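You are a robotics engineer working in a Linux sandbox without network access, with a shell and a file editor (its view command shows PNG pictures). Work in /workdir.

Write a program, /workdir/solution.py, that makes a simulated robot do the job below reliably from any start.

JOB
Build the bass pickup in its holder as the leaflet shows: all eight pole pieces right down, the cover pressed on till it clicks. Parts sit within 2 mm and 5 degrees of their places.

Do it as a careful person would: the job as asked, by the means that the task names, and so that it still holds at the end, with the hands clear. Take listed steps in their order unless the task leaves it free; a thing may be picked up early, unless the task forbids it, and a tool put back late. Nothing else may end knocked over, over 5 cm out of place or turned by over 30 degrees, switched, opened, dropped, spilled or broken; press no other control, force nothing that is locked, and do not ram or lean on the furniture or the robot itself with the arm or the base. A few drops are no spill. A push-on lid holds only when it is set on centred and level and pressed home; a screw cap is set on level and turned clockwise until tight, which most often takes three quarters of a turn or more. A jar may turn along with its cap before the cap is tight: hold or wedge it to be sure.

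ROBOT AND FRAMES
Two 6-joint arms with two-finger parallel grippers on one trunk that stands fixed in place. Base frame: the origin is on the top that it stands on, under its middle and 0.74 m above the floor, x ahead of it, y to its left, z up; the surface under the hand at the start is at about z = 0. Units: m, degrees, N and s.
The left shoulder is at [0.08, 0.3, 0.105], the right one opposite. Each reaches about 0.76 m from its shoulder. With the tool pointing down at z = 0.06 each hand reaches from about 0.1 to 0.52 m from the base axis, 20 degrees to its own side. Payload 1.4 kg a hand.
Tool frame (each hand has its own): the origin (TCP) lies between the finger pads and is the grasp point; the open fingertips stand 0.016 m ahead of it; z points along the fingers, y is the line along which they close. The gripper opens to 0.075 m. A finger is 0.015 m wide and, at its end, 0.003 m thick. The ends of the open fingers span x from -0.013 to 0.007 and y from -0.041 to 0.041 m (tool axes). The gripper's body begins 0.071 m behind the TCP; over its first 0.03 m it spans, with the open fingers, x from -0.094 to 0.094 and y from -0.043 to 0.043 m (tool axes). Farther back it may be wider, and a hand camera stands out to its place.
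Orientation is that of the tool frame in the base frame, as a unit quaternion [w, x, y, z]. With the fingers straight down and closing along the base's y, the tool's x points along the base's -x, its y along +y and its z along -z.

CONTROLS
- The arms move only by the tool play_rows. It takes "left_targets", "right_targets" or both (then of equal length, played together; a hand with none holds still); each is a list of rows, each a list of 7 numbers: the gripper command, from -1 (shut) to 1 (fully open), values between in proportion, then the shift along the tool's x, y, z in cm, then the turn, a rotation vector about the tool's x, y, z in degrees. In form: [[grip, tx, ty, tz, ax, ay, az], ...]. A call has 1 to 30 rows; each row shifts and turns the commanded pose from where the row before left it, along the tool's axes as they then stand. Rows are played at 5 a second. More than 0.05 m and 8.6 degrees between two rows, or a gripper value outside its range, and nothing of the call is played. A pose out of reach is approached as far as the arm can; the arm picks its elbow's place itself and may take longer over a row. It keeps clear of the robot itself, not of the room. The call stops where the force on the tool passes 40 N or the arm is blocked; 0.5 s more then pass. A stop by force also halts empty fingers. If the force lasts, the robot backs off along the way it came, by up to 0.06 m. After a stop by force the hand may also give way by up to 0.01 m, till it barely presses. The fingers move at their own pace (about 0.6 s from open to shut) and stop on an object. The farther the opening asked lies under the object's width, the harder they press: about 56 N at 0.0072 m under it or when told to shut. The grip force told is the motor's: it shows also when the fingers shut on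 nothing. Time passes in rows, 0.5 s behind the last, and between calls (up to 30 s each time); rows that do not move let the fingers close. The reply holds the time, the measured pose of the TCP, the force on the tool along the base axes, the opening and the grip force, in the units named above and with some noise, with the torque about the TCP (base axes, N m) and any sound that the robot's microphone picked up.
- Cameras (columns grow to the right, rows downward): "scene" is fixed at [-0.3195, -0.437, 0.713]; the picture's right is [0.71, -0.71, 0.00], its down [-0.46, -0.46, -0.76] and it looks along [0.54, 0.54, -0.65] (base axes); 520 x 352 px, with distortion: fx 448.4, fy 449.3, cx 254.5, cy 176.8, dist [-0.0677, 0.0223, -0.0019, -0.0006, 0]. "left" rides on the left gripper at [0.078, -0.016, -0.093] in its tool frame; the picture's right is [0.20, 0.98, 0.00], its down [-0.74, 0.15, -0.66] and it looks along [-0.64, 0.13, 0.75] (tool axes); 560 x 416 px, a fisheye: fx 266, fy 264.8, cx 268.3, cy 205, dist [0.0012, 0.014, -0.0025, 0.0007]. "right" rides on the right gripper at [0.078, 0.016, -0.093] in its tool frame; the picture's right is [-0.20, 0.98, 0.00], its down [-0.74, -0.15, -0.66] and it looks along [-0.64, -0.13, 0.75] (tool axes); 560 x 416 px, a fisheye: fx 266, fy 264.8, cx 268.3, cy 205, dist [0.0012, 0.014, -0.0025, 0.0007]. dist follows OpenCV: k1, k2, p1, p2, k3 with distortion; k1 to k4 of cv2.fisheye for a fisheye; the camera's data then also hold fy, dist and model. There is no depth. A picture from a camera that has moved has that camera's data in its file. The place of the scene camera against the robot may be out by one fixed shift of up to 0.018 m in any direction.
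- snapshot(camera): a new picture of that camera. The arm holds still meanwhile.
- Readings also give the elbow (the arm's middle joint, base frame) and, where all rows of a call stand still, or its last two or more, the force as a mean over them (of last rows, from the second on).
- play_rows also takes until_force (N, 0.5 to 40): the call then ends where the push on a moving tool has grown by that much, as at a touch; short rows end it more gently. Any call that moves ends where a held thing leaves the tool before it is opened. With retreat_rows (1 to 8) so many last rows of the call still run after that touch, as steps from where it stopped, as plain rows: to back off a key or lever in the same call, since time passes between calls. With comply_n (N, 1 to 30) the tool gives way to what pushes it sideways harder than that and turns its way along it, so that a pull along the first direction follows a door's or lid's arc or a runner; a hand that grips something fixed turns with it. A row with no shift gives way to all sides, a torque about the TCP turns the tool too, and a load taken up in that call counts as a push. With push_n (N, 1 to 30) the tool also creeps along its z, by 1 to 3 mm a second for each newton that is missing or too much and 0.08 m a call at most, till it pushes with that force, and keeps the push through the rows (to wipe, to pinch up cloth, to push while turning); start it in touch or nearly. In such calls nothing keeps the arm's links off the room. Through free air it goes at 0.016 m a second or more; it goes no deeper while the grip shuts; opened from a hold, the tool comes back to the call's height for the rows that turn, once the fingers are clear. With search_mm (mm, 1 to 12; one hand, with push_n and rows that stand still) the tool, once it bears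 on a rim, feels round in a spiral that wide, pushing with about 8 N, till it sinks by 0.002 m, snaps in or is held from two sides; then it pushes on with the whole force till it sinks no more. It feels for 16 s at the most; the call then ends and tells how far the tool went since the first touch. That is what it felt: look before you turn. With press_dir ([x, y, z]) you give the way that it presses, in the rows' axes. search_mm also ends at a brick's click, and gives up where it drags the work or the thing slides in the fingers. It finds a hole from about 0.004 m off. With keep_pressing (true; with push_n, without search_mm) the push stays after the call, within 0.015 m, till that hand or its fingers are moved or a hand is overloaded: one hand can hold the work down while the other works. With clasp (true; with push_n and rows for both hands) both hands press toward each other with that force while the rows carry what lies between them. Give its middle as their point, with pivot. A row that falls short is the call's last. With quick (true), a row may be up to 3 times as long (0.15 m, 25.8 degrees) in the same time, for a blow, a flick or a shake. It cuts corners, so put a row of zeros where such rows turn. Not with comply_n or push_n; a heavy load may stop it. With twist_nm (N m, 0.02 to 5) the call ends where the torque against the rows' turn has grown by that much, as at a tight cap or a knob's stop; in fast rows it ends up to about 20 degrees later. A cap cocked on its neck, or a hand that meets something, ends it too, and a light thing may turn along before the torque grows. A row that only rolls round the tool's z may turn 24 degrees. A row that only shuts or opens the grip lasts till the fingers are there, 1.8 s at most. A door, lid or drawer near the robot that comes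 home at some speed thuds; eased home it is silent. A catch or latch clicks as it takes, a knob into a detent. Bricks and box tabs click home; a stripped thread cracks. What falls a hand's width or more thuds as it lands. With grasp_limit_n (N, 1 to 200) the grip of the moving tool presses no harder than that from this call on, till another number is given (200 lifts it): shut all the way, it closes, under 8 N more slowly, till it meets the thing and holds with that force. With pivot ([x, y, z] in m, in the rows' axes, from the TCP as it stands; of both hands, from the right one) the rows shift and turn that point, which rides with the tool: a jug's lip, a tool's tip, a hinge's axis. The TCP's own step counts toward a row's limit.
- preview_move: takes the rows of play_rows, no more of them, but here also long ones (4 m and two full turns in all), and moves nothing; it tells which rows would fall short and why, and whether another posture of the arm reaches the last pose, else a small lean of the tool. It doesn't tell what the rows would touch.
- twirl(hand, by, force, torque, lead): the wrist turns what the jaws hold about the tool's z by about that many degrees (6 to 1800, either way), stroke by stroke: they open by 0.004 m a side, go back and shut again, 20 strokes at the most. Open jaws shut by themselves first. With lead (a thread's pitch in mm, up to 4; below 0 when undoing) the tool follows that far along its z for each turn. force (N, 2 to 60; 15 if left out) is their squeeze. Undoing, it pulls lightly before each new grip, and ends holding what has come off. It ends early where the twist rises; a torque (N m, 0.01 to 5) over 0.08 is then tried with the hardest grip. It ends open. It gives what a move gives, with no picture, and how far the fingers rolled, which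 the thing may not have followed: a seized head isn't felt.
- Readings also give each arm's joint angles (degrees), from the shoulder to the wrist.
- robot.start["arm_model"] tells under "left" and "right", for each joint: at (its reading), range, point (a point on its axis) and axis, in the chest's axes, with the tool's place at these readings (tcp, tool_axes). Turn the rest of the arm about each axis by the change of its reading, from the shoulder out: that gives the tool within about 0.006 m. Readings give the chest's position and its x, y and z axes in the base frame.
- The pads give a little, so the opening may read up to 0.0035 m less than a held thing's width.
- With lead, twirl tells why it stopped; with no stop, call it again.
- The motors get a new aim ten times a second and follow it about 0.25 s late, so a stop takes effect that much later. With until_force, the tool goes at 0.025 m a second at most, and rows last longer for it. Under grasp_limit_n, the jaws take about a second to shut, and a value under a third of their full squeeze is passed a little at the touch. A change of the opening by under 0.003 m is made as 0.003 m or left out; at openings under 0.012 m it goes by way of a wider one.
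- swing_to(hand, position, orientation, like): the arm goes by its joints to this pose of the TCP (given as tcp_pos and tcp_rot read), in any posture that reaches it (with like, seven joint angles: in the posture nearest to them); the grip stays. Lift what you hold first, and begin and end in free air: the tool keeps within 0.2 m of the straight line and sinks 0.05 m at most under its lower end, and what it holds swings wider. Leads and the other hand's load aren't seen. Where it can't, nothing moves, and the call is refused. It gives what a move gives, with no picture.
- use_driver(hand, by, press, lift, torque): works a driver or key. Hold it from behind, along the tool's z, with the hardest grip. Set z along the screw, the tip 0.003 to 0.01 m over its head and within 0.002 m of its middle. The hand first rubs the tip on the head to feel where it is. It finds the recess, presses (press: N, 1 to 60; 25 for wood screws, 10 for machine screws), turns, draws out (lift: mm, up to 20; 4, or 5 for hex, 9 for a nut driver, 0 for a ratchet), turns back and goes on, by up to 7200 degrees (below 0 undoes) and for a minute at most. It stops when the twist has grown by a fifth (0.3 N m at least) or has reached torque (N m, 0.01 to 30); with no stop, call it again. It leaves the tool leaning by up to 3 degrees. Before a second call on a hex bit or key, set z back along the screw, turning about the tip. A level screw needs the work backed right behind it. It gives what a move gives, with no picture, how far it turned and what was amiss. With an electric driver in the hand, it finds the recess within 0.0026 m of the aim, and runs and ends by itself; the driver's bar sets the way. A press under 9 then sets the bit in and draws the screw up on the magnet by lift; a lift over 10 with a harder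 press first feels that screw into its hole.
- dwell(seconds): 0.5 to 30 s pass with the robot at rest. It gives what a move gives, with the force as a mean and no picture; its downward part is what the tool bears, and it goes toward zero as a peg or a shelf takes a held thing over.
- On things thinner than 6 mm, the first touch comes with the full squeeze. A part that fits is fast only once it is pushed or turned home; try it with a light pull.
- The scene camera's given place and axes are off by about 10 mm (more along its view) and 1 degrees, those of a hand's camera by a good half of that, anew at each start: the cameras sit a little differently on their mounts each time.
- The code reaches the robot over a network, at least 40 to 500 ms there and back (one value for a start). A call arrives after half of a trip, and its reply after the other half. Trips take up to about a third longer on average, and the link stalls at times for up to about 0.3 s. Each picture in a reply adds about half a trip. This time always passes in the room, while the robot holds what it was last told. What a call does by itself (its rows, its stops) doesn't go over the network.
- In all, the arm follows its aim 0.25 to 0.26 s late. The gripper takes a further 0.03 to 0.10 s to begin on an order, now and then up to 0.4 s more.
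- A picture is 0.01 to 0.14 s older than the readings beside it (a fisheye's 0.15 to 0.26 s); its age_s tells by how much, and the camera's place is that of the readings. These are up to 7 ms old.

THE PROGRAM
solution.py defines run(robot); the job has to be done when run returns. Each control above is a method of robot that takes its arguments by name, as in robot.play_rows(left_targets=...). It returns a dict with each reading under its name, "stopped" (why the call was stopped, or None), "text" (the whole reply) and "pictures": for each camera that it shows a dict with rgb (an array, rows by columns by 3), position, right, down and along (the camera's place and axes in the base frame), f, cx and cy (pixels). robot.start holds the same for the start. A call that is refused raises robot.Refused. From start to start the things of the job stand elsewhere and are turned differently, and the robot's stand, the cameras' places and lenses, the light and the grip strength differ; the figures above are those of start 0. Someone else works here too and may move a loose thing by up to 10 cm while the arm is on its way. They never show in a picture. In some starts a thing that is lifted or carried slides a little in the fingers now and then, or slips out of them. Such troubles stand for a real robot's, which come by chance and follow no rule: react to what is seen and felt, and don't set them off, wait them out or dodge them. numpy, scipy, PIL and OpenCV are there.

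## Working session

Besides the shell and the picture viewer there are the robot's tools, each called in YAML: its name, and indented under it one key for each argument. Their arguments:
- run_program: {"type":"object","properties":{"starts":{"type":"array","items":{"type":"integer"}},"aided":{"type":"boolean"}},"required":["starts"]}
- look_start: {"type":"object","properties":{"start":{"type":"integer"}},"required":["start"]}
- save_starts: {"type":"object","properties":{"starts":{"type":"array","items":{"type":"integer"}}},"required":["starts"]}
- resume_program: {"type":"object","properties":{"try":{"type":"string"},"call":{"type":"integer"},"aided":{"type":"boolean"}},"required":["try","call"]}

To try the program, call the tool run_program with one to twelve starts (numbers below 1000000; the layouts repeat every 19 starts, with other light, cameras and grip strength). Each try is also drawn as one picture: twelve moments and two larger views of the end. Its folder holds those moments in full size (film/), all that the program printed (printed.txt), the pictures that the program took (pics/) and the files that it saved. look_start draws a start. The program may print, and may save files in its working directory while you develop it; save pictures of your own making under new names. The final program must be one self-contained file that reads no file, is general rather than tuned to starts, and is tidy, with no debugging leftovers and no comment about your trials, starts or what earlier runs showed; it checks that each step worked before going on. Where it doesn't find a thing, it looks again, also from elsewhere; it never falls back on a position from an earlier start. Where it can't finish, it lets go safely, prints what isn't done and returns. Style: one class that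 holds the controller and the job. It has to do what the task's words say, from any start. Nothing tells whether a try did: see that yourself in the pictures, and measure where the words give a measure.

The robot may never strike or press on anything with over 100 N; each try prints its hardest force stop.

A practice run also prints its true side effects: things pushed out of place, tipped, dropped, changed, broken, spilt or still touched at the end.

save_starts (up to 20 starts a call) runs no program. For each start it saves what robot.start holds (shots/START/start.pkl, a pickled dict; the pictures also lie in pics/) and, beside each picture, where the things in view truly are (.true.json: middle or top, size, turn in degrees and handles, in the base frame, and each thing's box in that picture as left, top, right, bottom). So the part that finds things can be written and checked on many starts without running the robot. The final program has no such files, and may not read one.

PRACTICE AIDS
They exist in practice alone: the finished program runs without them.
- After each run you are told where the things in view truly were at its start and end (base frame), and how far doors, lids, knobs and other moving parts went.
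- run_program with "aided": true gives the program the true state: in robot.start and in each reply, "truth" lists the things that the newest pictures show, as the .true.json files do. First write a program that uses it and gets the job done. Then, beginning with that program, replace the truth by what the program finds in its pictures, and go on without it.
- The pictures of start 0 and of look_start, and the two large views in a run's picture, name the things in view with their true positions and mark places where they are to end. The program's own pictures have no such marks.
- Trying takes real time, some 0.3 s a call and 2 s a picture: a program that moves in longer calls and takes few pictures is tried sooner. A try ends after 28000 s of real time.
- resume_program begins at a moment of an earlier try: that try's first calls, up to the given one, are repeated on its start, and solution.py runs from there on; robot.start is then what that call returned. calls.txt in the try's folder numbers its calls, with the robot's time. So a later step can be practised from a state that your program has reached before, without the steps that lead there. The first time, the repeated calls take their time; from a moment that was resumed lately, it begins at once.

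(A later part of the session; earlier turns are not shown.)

View /workdir/runs/035_start149/film.png

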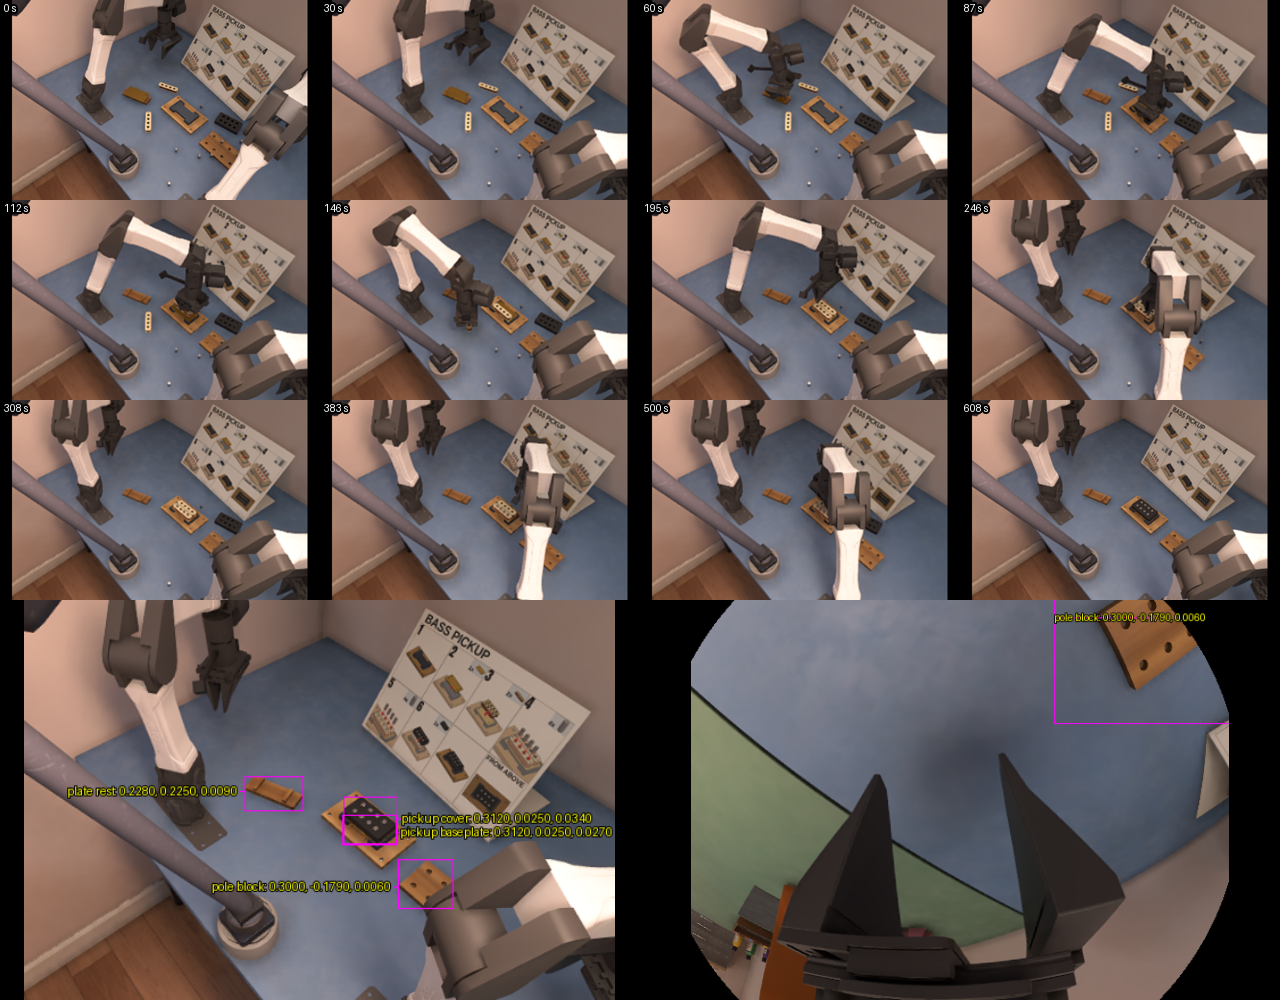

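```bash
cd /workdir; cat > dev/last.py <<'E'
import sys,glob,cv2,numpy as np
tiles=[]
for d in sorted(glob.glob(f'runs/{sys.argv[1]}_start*')):
    f=sorted(glob.glob(d+'/pics/*.png'),key=lambda p:int(p.split('/')[-1].split('_')[0]))[-1]
    im=cv2.imread(f)
    t=im[60:330,110:440].astype(np.float32)
    t=(255*(t/255)**0.6).astype(np.uint8)
    t=cv2.resize(t,None,fx=1.15,fy=1.15,interpolation=cv2.INTER_CUBIC)
    cv2.putText(t,d.split('start')[-1],(4,20),0,0.7,(0,255,255),2)
    tiles.append(t)
while len(tiles)%4: tiles.append(0*tiles[0])
cv2.imwrite('tmp/a.png',np.vstack([np.hstack(tiles[i:i+4]) for i in range(0,len(tiles),4)]))
E
python3 dev/last.py 035
```

```text
(no output)
```

View /workdir/tmp/a.png

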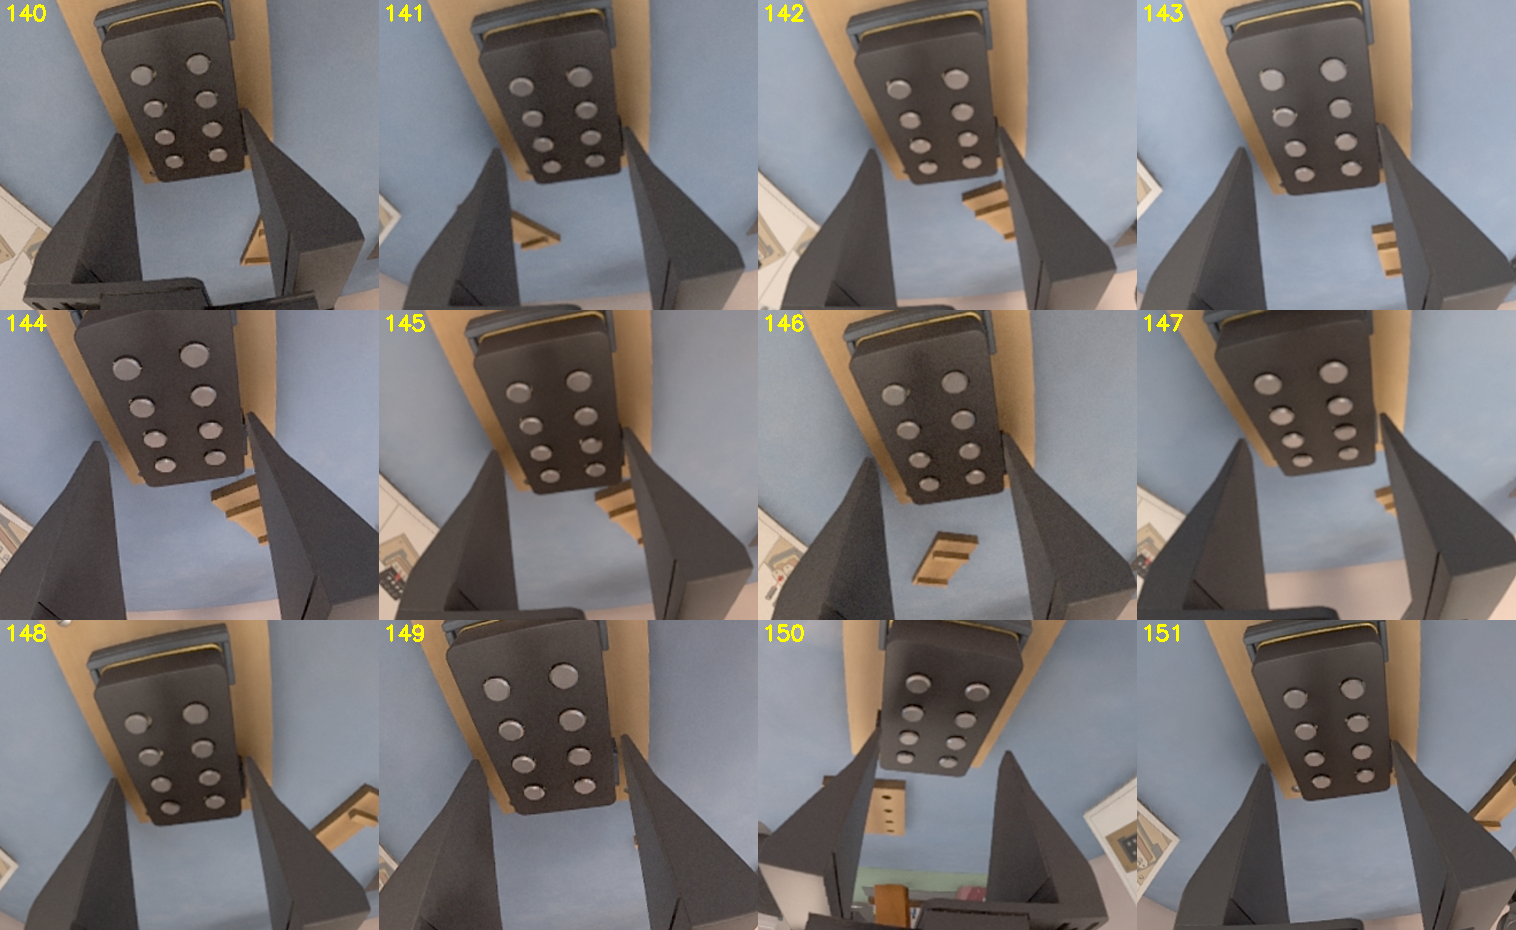

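run_program:
  starts: [152,153,154,155,156,157,158,159,160,161,162,163]
  aided: false

```text
start 152: the program ran to its end; ended at 541 s after 266 calls; force stops 0; side effects: none; picture: runs/036_start152/film.png
truly, at the start (base frame, m): pickup baseplate middle [0.235, 0.295, 0.023], turned -91.0 degrees; pickup coil middle [0.364, 0.169, 0.007], turned 85.0 degrees; pickup coil middle [0.108, 0.126, 0.007], turned -102.0 degrees; pole piece middle [0.193, -0.04, 0.011], turned 88.0 degrees; pole piece middle [0.168, -0.002, 0.011], turned -46.0 degrees; pole piece middle [0.207, -0.166, 0.015], turned -88.0 degrees; pole piece middle [0.097, -0.164, 0.011], turned 66.0 degrees; pole piece middle [0.372, 0.062, 0.011], turned 72.0 degrees; pole piece middle [0.25, -0.128, 0.015], turned -88.0 degrees; pole piece middle [0.355, -0.028, 0.011], turned 70.0 degrees; pole piece middle [0.253, -0.2, 0.015], turned -88.0 degrees; pickup cover middle [0.361, -0.147, 0.009], turned -93.0 degrees; plate rest middle [0.235, 0.295, 0.009], turned -91.0 degrees; pole block middle [0.229, -0.147, 0.006], turned -88.0 degrees; leaflet middle [0.515, -0.021, 0.133], turned -88.0 degrees
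truly, at the end (base frame, m): pickup baseplate middle [0.262, 0.075, 0.027], turned -90.0 degrees; pickup coil middle [0.273, 0.074, 0.032], turned 90.0 degrees; pickup coil middle [0.249, 0.074, 0.032], turned -90.0 degrees; pole piece middle [0.249, 0.065, 0.036], turned 152.0 degrees; pole piece middle [0.249, 0.103, 0.036], turned 4.0 degrees; pole piece middle [0.273, 0.103, 0.036], turned -33.0 degrees; pole piece middle [0.273, 0.046, 0.036], turned 34.0 degrees; pole piece middle [0.249, 0.046, 0.036], turned 87.0 degrees; pole piece middle [0.249, 0.084, 0.036], turned 54.0 degrees; pickup cover middle [0.262, 0.075, 0.034], turned -90.0 degrees; plate rest middle [0.235, 0.295, 0.009], turned -91.0 degrees; pole block middle [0.232, -0.144, 0.006], turned -88.0 degrees
Done: all parts are seated and the cover has clicked.

start 153: the program ran to its end; ended at 577 s after 276 calls; force stops 0; side effects: none; picture: runs/036_start153/film.png
truly, at the start (base frame, m): pickup baseplate middle [0.191, 0.207, 0.023], turned -102.0 degrees; pickup coil middle [0.397, 0.042, 0.007], turned -100.0 degrees; pickup coil middle [0.392, 0.258, 0.007], turned -175.0 degrees; pole piece middle [0.22, 0.082, 0.011], turned -113.0 degrees; pole piece middle [0.067, -0.026, 0.011], turned 3.0 degrees; pole piece middle [0.245, -0.145, 0.015], turned -79.0 degrees; pole piece middle [0.387, -0.259, 0.011], turned 53.0 degrees; pole piece middle [0.274, -0.065, 0.015], turned -79.0 degrees; pole piece middle [0.281, -0.101, 0.015], turned -79.0 degrees; pole piece middle [0.288, -0.136, 0.015], turned -79.0 degrees; pole piece middle [0.275, -0.252, 0.011], turned -150.0 degrees; pickup cover middle [0.415, -0.157, 0.009], turned -92.0 degrees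; leaflet middle [0.605, 0.152, 0.133], turned -92.0 degrees; pole block middle [0.263, -0.123, 0.006], turned -79.0 degrees; plate rest middle [0.191, 0.207, 0.009], turned -102.0 degrees
truly, at the end (base frame, m): pickup baseplate middle [0.312, 0.075, 0.027], turned -90.0 degrees; pickup coil middle [0.324, 0.074, 0.032], turned -90.0 degrees; pickup coil middle [0.299, 0.074, 0.032], turned 90.0 degrees; pole piece middle [0.299, 0.065, 0.036], turned -53.0 degrees; pole piece middle [0.299, 0.103, 0.036], turned -119.0 degrees; pole piece middle [0.323, 0.046, 0.036], turned -125.0 degrees; pole piece middle [0.299, 0.084, 0.036], turned 126.0 degrees; pole piece middle [0.324, 0.103, 0.036], turned -13.0 degrees; pole piece middle [0.323, 0.084, 0.036], turned -11.0 degrees; pole piece middle [0.323, 0.065, 0.036], turned -34.0 degrees; pole piece middle [0.299, 0.046, 0.036], turned -84.0 degrees; pickup cover middle [0.312, 0.075, 0.034], turned -90.0 degrees; plate rest middle [0.191, 0.207, 0.009], turned -102.0 degrees; pole block middle [0.267, -0.122, 0.006], turned -79.0 degrees; leaflet middle [0.605, 0.152, 0.133], turned -92.0 degrees
Done: all parts are seated and the cover has clicked.

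start 154: the program ran to its end; ended at 502 s after 255 calls; force stops 0; side effects: none; picture: runs/036_start154/film.png
truly, at the start (base frame, m): pickup baseplate middle [0.197, 0.218, 0.023], turned -112.0 degrees; pickup coil middle [0.4, 0.178, 0.007], turned -46.0 degrees; pickup coil middle [0.416, 0.016, 0.007], turned -92.0 degrees; pole piece middle [0.211, -0.093, 0.011], turned 28.0 degrees; pole piece middle [0.173, -0.027, 0.011], turned -35.0 degrees; pole piece middle [0.208, -0.207, 0.011], turned 153.0 degrees; pole piece middle [0.319, -0.319, 0.011], turned -43.0 degrees; pole piece middle [0.319, -0.126, 0.015], turned -90.0 degrees; pole piece middle [0.319, -0.162, 0.015], turned -90.0 degrees; pole piece middle [0.368, -0.23, 0.011], turned -91.0 degrees; pole piece middle [0.235, -0.174, 0.011], turned 82.0 degrees; pickup cover middle [0.418, -0.189, 0.009], turned -93.0 degrees; pole block middle [0.297, -0.18, 0.006], turned -90.0 degrees; plate rest middle [0.197, 0.218, 0.009], turned -112.0 degrees; leaflet middle [0.599, -0.06, 0.133], turned -81.0 degrees
truly, at the end (base frame, m): pickup baseplate middle [0.312, 0.025, 0.027], turned -90.0 degrees; pickup coil middle [0.299, 0.024, 0.032], turned -90.0 degrees; pickup coil middle [0.323, 0.024, 0.032], turned -90.0 degrees; pole piece middle [0.299, 0.015, 0.036], turned 36.0 degrees; pole piece middle [0.299, 0.053, 0.036], turned 27.0 degrees; pole piece middle [0.323, -0.004, 0.036], turned 149.0 degrees; pole piece middle [0.299, -0.004, 0.036], turned -31.0 degrees; pole piece middle [0.323, 0.053, 0.036], turned -34.0 degrees; pole piece middle [0.323, 0.015, 0.036], turned -35.0 degrees; pole piece middle [0.323, 0.034, 0.036], turned -79.0 degrees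; pole piece middle [0.3, 0.034, 0.036], turned 145.0 degrees; pickup cover middle [0.312, 0.025, 0.034], turned -90.0 degrees; plate rest middle [0.197, 0.218, 0.009], turned -112.0 degrees; pole block middle [0.299, -0.179, 0.006], turned -91.0 degrees
Done: all parts are seated and the cover has clicked.

start 155: the program ran to its end; ended at 705 s after 301 calls; force stops 0; side effects: none; picture: runs/036_start155/film.png
truly, at the start (base frame, m): pickup baseplate middle [0.184, 0.355, 0.023], turned -81.0 degrees; pickup coil middle [0.443, 0.218, 0.007], turned -90.0 degrees; pickup coil middle [0.181, 0.186, 0.007], turned 19.0 degrees; pole piece middle [0.299, 0.115, 0.011], turned -152.0 degrees; pole piece middle [0.187, 0.131, 0.011], turned 52.0 degrees; pole piece middle [0.223, 0.009, 0.011], turned -146.0 degrees; pole piece middle [0.087, 0.006, 0.011], turned -166.0 degrees; pole piece middle [0.227, 0.139, 0.011], turned 63.0 degrees; pole piece middle [0.319, 0.038, 0.015], turned -90.0 degrees; pole piece middle [0.46, 0.099, 0.011], turned -80.0 degrees; pole piece middle [0.319, -0.034, 0.015], turned -90.0 degrees; pickup cover middle [0.44, 0.001, 0.009], turned -109.0 degrees; leaflet middle [0.606, 0.161, 0.133], turned -89.0 degrees; plate rest middle [0.184, 0.355, 0.009], turned -81.0 degrees; pole block middle [0.297, 0.02, 0.006], turned -90.0 degrees
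truly, at the end (base frame, m): pickup baseplate middle [0.312, 0.225, 0.027], turned -90.0 degrees; pole piece middle [0.3, 0.196, 0.036], turned -78.0 degrees; pole piece middle [0.3, 0.215, 0.036], turned 96.0 degrees; pole piece middle [0.3, 0.234, 0.036], turned -86.0 degrees; pole piece middle [0.324, 0.215, 0.036], turned -77.0 degrees; pole piece middle [0.3, 0.253, 0.036], turned 107.0 degrees; pole piece middle [0.324, 0.196, 0.036], turned -50.0 degrees; pole piece middle [0.324, 0.253, 0.036], turned 10.0 degrees; pole piece middle [0.324, 0.234, 0.036], turned -29.0 degrees; pickup cover middle [0.312, 0.225, 0.034], turned 90.0 degrees; plate rest middle [0.185, 0.355, 0.009], turned -81.0 degrees; pole block middle [0.298, 0.019, 0.006], turned -90.0 degrees; leaflet middle [0.606, 0.161, 0.133], turned -89.0 degrees
Going on after a setback: a part slipped out of the fingers.
Done: all parts are seated and the cover has clicked.

start 156: the program ran to its end; ended at 606 s after 264 calls; force stops 0; side effects: none; picture: runs/036_start156/film.png
truly, at the start (base frame, m): pickup baseplate middle [0.222, 0.286, 0.023], turned -77.0 degrees; pickup coil middle [0.237, 0.459, 0.007], turned -146.0 degrees; pickup coil middle [0.427, 0.184, 0.007], turned -26.0 degrees; pole piece middle [0.233, 0.01, 0.011], turned 36.0 degrees; pole piece middle [0.33, 0.013, 0.011], turned 47.0 degrees; pole piece middle [0.271, -0.114, 0.015], turned -104.0 degrees; pole piece middle [0.129, -0.147, 0.011], turned -74.0 degrees; pole piece middle [0.33, -0.055, 0.015], turned -104.0 degrees; pole piece middle [0.322, -0.09, 0.015], turned -104.0 degrees; pole piece middle [0.313, -0.125, 0.015], turned -104.0 degrees; pole piece middle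 [0.305, -0.16, 0.015], turned -104.0 degrees; pickup cover middle [0.409, -0.041, 0.009], turned -81.0 degrees; leaflet middle [0.602, 0.234, 0.133], turned -91.0 degrees; plate rest middle [0.222, 0.286, 0.009], turned -77.0 degrees; pole block middle [0.296, -0.102, 0.006], turned -104.0 degrees
truly, at the end (base frame, m): pickup baseplate middle [0.312, 0.125, 0.027], turned -90.0 degrees; pole piece middle [0.3, 0.154, 0.036], turned 101.0 degrees; pole piece middle [0.299, 0.116, 0.036], turned 104.0 degrees; pole piece middle [0.323, 0.154, 0.036], turned -43.0 degrees; pole piece middle [0.299, 0.135, 0.036], turned -12.0 degrees; pole piece middle [0.299, 0.097, 0.036], turned -137.0 degrees; pole piece middle [0.323, 0.135, 0.036], turned -42.0 degrees; pole piece middle [0.323, 0.116, 0.036], turned -56.0 degrees; pole piece middle [0.323, 0.097, 0.036], turned -102.0 degrees; pickup cover middle [0.312, 0.125, 0.034], turned -90.0 degrees; plate rest middle [0.222, 0.286, 0.009], turned -77.0 degrees; pole block middle [0.297, -0.103, 0.006], turned -104.0 degrees; leaflet middle [0.602, 0.234, 0.133], turned -91.0 degrees
Done: all parts are seated and the cover has clicked.

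start 157: the program ran to its end; ended at 618 s after 288 calls; force stops 0; side effects: none; picture: runs/036_start157/film.png
truly, at the start (base frame, m): pickup baseplate middle [0.299, 0.353, 0.023], turned -93.0 degrees; pickup coil middle [0.152, 0.275, 0.007], turned -107.0 degrees; pickup coil middle [0.422, 0.183, 0.007], turned -92.0 degrees; pole piece middle [0.133, -0.005, 0.011], turned 99.0 degrees; pole piece middle [0.271, -0.063, 0.015], turned -99.0 degrees; pole piece middle [0.181, -0.05, 0.011], turned 6.0 degrees; pole piece middle [0.115, -0.176, 0.011], turned 150.0 degrees; pole piece middle [0.32, -0.035, 0.015], turned -99.0 degrees; pole piece middle [0.315, -0.07, 0.015], turned -99.0 degrees; pole piece middle [0.309, -0.106, 0.015], turned -99.0 degrees; pole piece middle [0.303, -0.141, 0.015], turned -99.0 degrees; pickup cover middle [0.441, -0.077, 0.009], turned -85.0 degrees; plate rest middle [0.299, 0.353, 0.009], turned -93.0 degrees; pole block middle [0.29, -0.084, 0.006], turned -99.0 degrees; leaflet middle [0.602, 0.016, 0.133], turned -92.0 degrees
truly, at the end (base frame, m): pickup baseplate middle [0.312, 0.125, 0.027], turned 90.0 degrees; pickup coil middle [0.323, 0.124, 0.032], turned 90.0 degrees; pickup coil middle [0.299, 0.124, 0.032], turned -90.0 degrees; pole piece middle [0.299, 0.115, 0.036], turned 175.0 degrees; pole piece middle [0.299, 0.134, 0.036], turned -99.0 degrees; pole piece middle [0.299, 0.153, 0.036], turned 78.0 degrees; pole piece middle [0.299, 0.096, 0.036], turned 125.0 degrees; pole piece middle [0.323, 0.153, 0.036], turned -52.0 degrees; pole piece middle [0.323, 0.115, 0.036], turned -56.0 degrees; pole piece middle [0.323, 0.096, 0.036], turned -33.0 degrees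; pole piece middle [0.323, 0.134, 0.036], turned -38.0 degrees; pickup cover middle [0.312, 0.125, 0.034], turned -89.0 degrees; plate rest middle [0.299, 0.353, 0.009], turned -93.0 degrees; pole block middle [0.292, -0.086, 0.006], turned -99.0 degrees
Going on after a setback: a coil had to be set down elsewhere first.
Done: all parts are seated and the cover has clicked.

start 158: the program ran to its end; ended at 532 s after 250 calls; force stops 0; side effects: none; picture: runs/036_start158/film.png
truly, at the start (base frame, m): pickup baseplate middle [0.198, 0.212, 0.023], turned -82.0 degrees; pickup coil middle [0.152, 0.052, 0.007], turned 23.0 degrees; pickup coil middle [0.401, 0.152, 0.007], turned 3.0 degrees; pole piece middle [0.17, -0.176, 0.011], turned 133.0 degrees; pole piece middle [0.269, -0.222, 0.015], turned -94.0 degrees; pole piece middle [0.329, -0.319, 0.011], turned 96.0 degrees; pole piece middle [0.317, -0.153, 0.015], turned -94.0 degrees; pole piece middle [0.44, -0.044, 0.011], turned -12.0 degrees; pole piece middle [0.326, -0.102, 0.011], turned 60.0 degrees; pole piece middle [0.31, -0.261, 0.015], turned -94.0 degrees; pickup cover middle [0.42, -0.142, 0.009], turned -93.0 degrees; pole block middle [0.292, -0.205, 0.006], turned -94.0 degrees; plate rest middle [0.198, 0.212, 0.009], turned -82.0 degrees; leaflet middle [0.605, 0.027, 0.133], turned -85.0 degrees
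truly, at the end (base frame, m): pickup baseplate middle [0.312, 0.025, 0.027], turned -90.0 degrees; pickup coil middle [0.324, 0.024, 0.032], turned 90.0 degrees; pickup coil middle [0.299, 0.024, 0.032], turned -90.0 degrees; pole piece middle [0.299, -0.004, 0.036], turned -20.0 degrees; pole piece middle [0.299, 0.053, 0.036], turned -169.0 degrees; pole piece middle [0.299, 0.034, 0.036], turned 111.0 degrees; pole piece middle [0.324, 0.053, 0.036], turned -35.0 degrees; pole piece middle [0.323, -0.004, 0.036], turned -44.0 degrees; pole piece middle [0.299, 0.015, 0.036], turned 89.0 degrees; pickup cover middle [0.312, 0.025, 0.034], turned -90.0 degrees; plate rest middle [0.198, 0.212, 0.009], turned -82.0 degrees; pole block middle [0.295, -0.204, 0.006], turned -93.0 degrees
Done: all parts are seated and the cover has clicked.

start 159: the program ran to its end; ended at 485 s after 252 calls; force stops 0; side effects: none; picture: runs/036_start159/film.png
truly, at the start (base frame, m): pickup baseplate middle [0.265, 0.252, 0.023], turned -103.0 degrees; pickup coil middle [0.196, 0.029, 0.007], turned 106.0 degrees; pickup coil middle [0.396, 0.247, 0.007], turned 62.0 degrees; pole piece middle [0.229, -0.1, 0.011], turned 85.0 degrees; pole piece middle [0.319, -0.126, 0.015], turned -90.0 degrees; pole piece middle [0.357, -0.101, 0.011], turned 5.0 degrees; pole piece middle [0.319, -0.198, 0.015], turned -90.0 degrees; pole piece middle [0.386, -0.307, 0.011], turned -80.0 degrees; pickup cover middle [0.409, -0.133, 0.009], turned -97.0 degrees; plate rest middle [0.265, 0.252, 0.009], turned -103.0 degrees; pole block middle [0.297, -0.18, 0.006], turned -90.0 degrees; leaflet middle [0.603, 0.069, 0.133], turned -83.0 degrees
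truly, at the end (base frame, m): pickup baseplate middle [0.312, 0.025, 0.027], turned -90.0 degrees; pickup coil middle [0.299, 0.024, 0.032], turned 90.0 degrees; pickup coil middle [0.324, 0.024, 0.032], turned -90.0 degrees; pole piece middle [0.299, 0.015, 0.036], turned -102.0 degrees; pole piece middle [0.299, 0.053, 0.036], turned 78.0 degrees; pole piece middle [0.299, 0.034, 0.036], turned 86.0 degrees; pole piece middle [0.323, 0.053, 0.036], turned -49.0 degrees; pole piece middle [0.324, 0.034, 0.036], turned -33.0 degrees; pole piece middle [0.324, 0.015, 0.036], turned -32.0 degrees; pole piece middle [0.299, -0.004, 0.036], turned -61.0 degrees; pickup cover middle [0.312, 0.025, 0.034], turned -90.0 degrees; plate rest middle [0.265, 0.252, 0.009], turned -103.0 degrees; pole block middle [0.298, -0.179, 0.006], turned -90.0 degrees
Done: all parts are seated and the cover has clicked.

start 160: the program ran to its end; ended at 576 s after 278 calls; force stops 0; side effects: none; picture: runs/036_start160/film.png
truly, at the start (base frame, m): pickup baseplate middle [0.399, 0.248, 0.023], turned -65.0 degrees; pickup coil middle [0.217, 0.107, 0.007], turned 28.0 degrees; pickup coil middle [0.267, 0.224, 0.007], turned -171.0 degrees; pole piece middle [0.163, 0.048, 0.011], turned -149.0 degrees; pole piece middle [0.203, -0.024, 0.011], turned -28.0 degrees; pole piece middle [0.206, -0.183, 0.011], turned -14.0 degrees; pole piece middle [0.317, -0.235, 0.011], turned 135.0 degrees; pole piece middle [0.319, -0.076, 0.015], turned -90.0 degrees; pole piece middle [0.241, -0.038, 0.011], turned 170.0 degrees; pole piece middle [0.319, -0.148, 0.015], turned -90.0 degrees; pole piece middle [0.319, -0.184, 0.015], turned -90.0 degrees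; pickup cover middle [0.415, -0.167, 0.009], turned -90.0 degrees; plate rest middle [0.399, 0.248, 0.009], turned -65.0 degrees; pole block middle [0.297, -0.13, 0.006], turned -90.0 degrees; leaflet middle [0.589, -0.015, 0.133], turned -96.0 degrees
truly, at the end (base frame, m): pickup baseplate middle [0.312, 0.075, 0.027], turned -90.0 degrees; pickup coil middle [0.324, 0.074, 0.032], turned -90.0 degrees; pickup coil middle [0.299, 0.074, 0.032], turned 90.0 degrees; pole piece middle [0.299, 0.102, 0.036], turned -77.0 degrees; pole piece middle [0.299, 0.064, 0.036], turned 12.0 degrees; pole piece middle [0.324, 0.046, 0.036], turned -33.0 degrees; pole piece middle [0.299, 0.084, 0.036], turned -167.0 degrees; pole piece middle [0.324, 0.103, 0.036], turned -33.0 degrees; pole piece middle [0.3, 0.045, 0.036], turned 171.0 degrees; pole piece middle [0.324, 0.084, 0.036], turned -56.0 degrees; pickup cover middle [0.312, 0.075, 0.034], turned -90.0 degrees; plate rest middle [0.399, 0.248, 0.009], turned -65.0 degrees; pole block middle [0.299, -0.13, 0.006], turned -89.0 degrees
Done: all parts are seated and the cover has clicked.

start 161: the program ran to its end; ended at 517 s after 264 calls; force stops 0; side effects: none; picture: runs/036_start161/film.png
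truly, at the start (base frame, m): pickup baseplate middle [0.276, 0.207, 0.023], turned -68.0 degrees; pickup coil middle [0.381, 0.234, 0.007], turned -44.0 degrees; pickup coil middle [0.206, 0.066, 0.007], turned 48.0 degrees; pole piece middle [0.277, -0.239, 0.015], turned -91.0 degrees; pole piece middle [0.322, -0.203, 0.015], turned -91.0 degrees; pole piece middle [0.321, -0.239, 0.015], turned -91.0 degrees; pole piece middle [0.321, -0.275, 0.015], turned -91.0 degrees; pickup cover middle [0.428, -0.07, 0.009], turned -96.0 degrees; pole block middle [0.3, -0.221, 0.006], turned -91.0 degrees; plate rest middle [0.276, 0.207, 0.009], turned -68.0 degrees; leaflet middle [0.58, 0.076, 0.133], turned -90.0 degrees
truly, at the end (base frame, m): pickup baseplate middle [0.312, 0.025, 0.027], turned -90.0 degrees; pickup coil middle [0.299, 0.025, 0.032], turned -90.0 degrees; pickup coil middle [0.323, 0.025, 0.032], turned 90.0 degrees; pole piece middle [0.299, 0.053, 0.036], turned -57.0 degrees; pole piece middle [0.3, 0.015, 0.036], turned 154.0 degrees; pole piece middle [0.3, -0.004, 0.036], turned -58.0 degrees; pole piece middle [0.3, 0.034, 0.036], turned -31.0 degrees; pole piece middle [0.324, 0.053, 0.036], turned -9.0 degrees; pole piece middle [0.324, 0.034, 0.036], turned -101.0 degrees; pole piece middle [0.324, 0.015, 0.036], turned 6.0 degrees; pickup cover middle [0.312, 0.025, 0.034], turned -90.0 degrees; pole block middle [0.305, -0.22, 0.006], turned -90.0 degrees; plate rest middle [0.276, 0.207, 0.009], turned -68.0 degrees
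Going on after a setback: the pole is gone.
Done: all parts are seated and the cover has clicked.

start 162: the program ran to its end; ended at 566 s after 256 calls; force stops 0; side effects: none; picture: runs/036_start162/film.png
truly, at the start (base frame, m): pickup baseplate middle [0.267, 0.195, 0.023], turned -84.0 degrees; pickup coil middle [0.343, 0.135, 0.007], turned -73.0 degrees; pickup coil middle [0.209, 0.003, 0.007], turned 53.0 degrees; pole piece middle [0.203, -0.201, 0.011], turned -172.0 degrees; pole piece middle [0.234, -0.134, 0.011], turned -168.0 degrees; pole piece middle [0.275, -0.248, 0.015], turned -90.0 degrees; pole piece middle [0.216, -0.281, 0.011], turned 10.0 degrees; pole piece middle [0.319, -0.176, 0.015], turned -90.0 degrees; pole piece middle [0.231, -0.25, 0.011], turned 155.0 degrees; pole piece middle [0.356, -0.219, 0.011], turned 113.0 degrees; pole piece middle [0.319, -0.284, 0.015], turned -90.0 degrees; pickup cover middle [0.405, -0.229, 0.009], turned -90.0 degrees; pole block middle [0.297, -0.23, 0.006], turned -90.0 degrees; plate rest middle [0.267, 0.195, 0.009], turned -84.0 degrees; leaflet middle [0.553, -0.164, 0.133], turned -91.0 degrees
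truly, at the end (base frame, m): pickup baseplate middle [0.312, -0.025, 0.027], turned -90.0 degrees; pickup coil middle [0.323, -0.026, 0.032], turned -90.0 degrees; pickup coil middle [0.299, -0.025, 0.032], turned 90.0 degrees; pole piece middle [0.299, -0.016, 0.036], turned -172.0 degrees; pole piece middle [0.299, -0.054, 0.036], turned 147.0 degrees; pole piece middle [0.323, -0.054, 0.036], turned 38.0 degrees; pole piece middle [0.323, 0.003, 0.036], turned -33.0 degrees; pole piece middle [0.299, 0.003, 0.036], turned -113.0 degrees; pole piece middle [0.299, -0.035, 0.036], turned -169.0 degrees; pole piece middle [0.323, -0.035, 0.036], turned 0.0 degrees; pickup cover middle [0.312, -0.025, 0.034], turned -90.0 degrees; pole block middle [0.301, -0.228, 0.006], turned -89.0 degrees; leaflet middle [0.553, -0.164, 0.133], turned -91.0 degrees
Done: all parts are seated and the cover has clicked.

start 163: the program ran to its end; ended at 603 s after 248 calls; force stops 0; side effects: none; picture: runs/036_start163/film.png
truly, at the start (base frame, m): pickup baseplate middle [0.268, 0.247, 0.023], turned -67.0 degrees; pickup coil middle [0.359, 0.21, 0.007], turned 104.0 degrees; pickup coil middle [0.432, 0.284, 0.007], turned -86.0 degrees; pole piece middle [0.231, 0.051, 0.011], turned -53.0 degrees; pole piece middle [0.185, -0.07, 0.011], turned 114.0 degrees; pole piece middle [0.223, -0.048, 0.011], turned 92.0 degrees; pole piece middle [0.178, -0.202, 0.011], turned -162.0 degrees; pole piece middle [0.319, -0.076, 0.015], turned -90.0 degrees; pole piece middle [0.368, -0.065, 0.011], turned 145.0 degrees; pole piece middle [0.319, -0.148, 0.015], turned -90.0 degrees; pole piece middle [0.316, -0.299, 0.011], turned -75.0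 degrees; pickup cover middle [0.402, -0.167, 0.009], turned -93.0 degrees; plate rest middle [0.268, 0.247, 0.009], turned -67.0 degrees; pole block middle [0.297, -0.13, 0.006], turned -90.0 degrees; leaflet middle [0.606, 0.053, 0.133], turned -85.0 degrees
truly, at the end (base frame, m): pickup baseplate middle [0.312, 0.075, 0.027], turned -90.0 degrees; pickup coil middle [0.299, 0.074, 0.032], turned 90.0 degrees; pickup coil middle [0.324, 0.074, 0.032], turned -90.0 degrees; pole piece middle [0.299, 0.103, 0.036], turned 11.0 degrees; pole piece middle [0.299, 0.084, 0.036], turned 130.0 degrees; pole piece middle [0.299, 0.064, 0.036], turned 151.0 degrees; pole piece middle [0.324, 0.065, 0.036], turned -73.0 degrees; pole piece middle [0.324, 0.103, 0.036], turned -31.0 degrees; pole piece middle [0.323, 0.046, 0.036], turned 122.0 degrees; pole piece middle [0.324, 0.083, 0.036], turned -33.0 degrees; pole piece middle [0.299, 0.046, 0.036], turned -20.0 degrees; pickup cover middle [0.312, 0.075, 0.034], turned -90.0 degrees; plate rest middle [0.268, 0.247, 0.009], turned -67.0 degrees; pole block middle [0.298, -0.13, 0.006], turned -90.0 degrees
Done: all parts are seated and the cover has clicked.
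```

```bash
cd /workdir; python3 dev/last.py 036; md5sum solution.py runs/036_start163/solution.py runs/035_start140/solution.py
```

```text
1f9529abe06d654bb066692315a655af  solution.py
1f9529abe06d654bb066692315a655af  runs/036_start163/solution.py
1f9529abe06d654bb066692315a655af  runs/035_start140/solution.py
```

View /workdir/tmp/a.png

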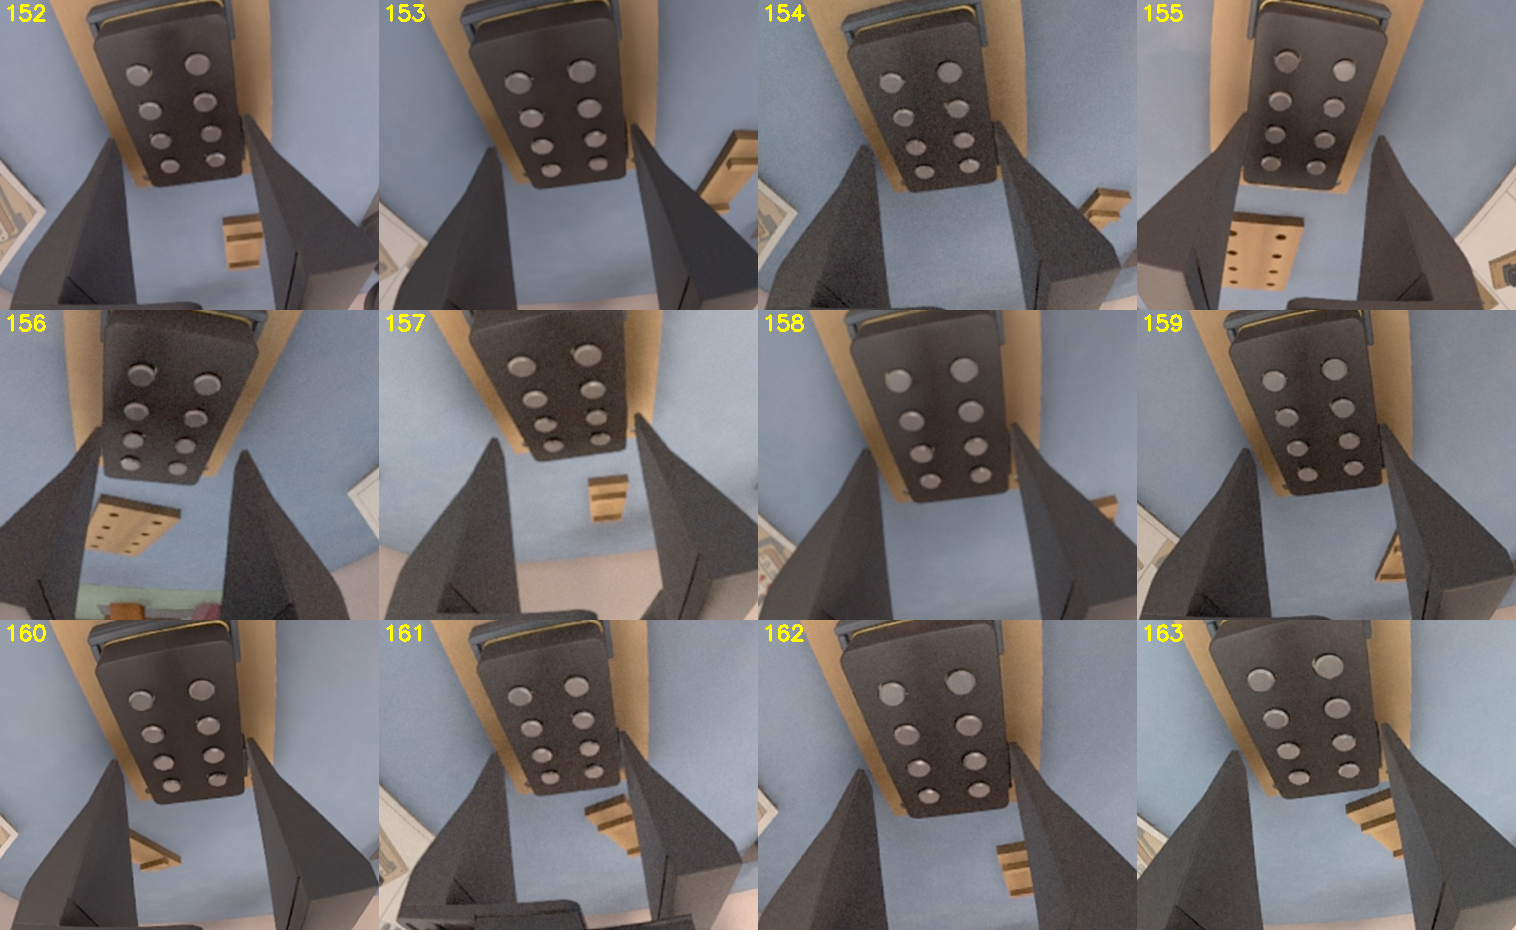

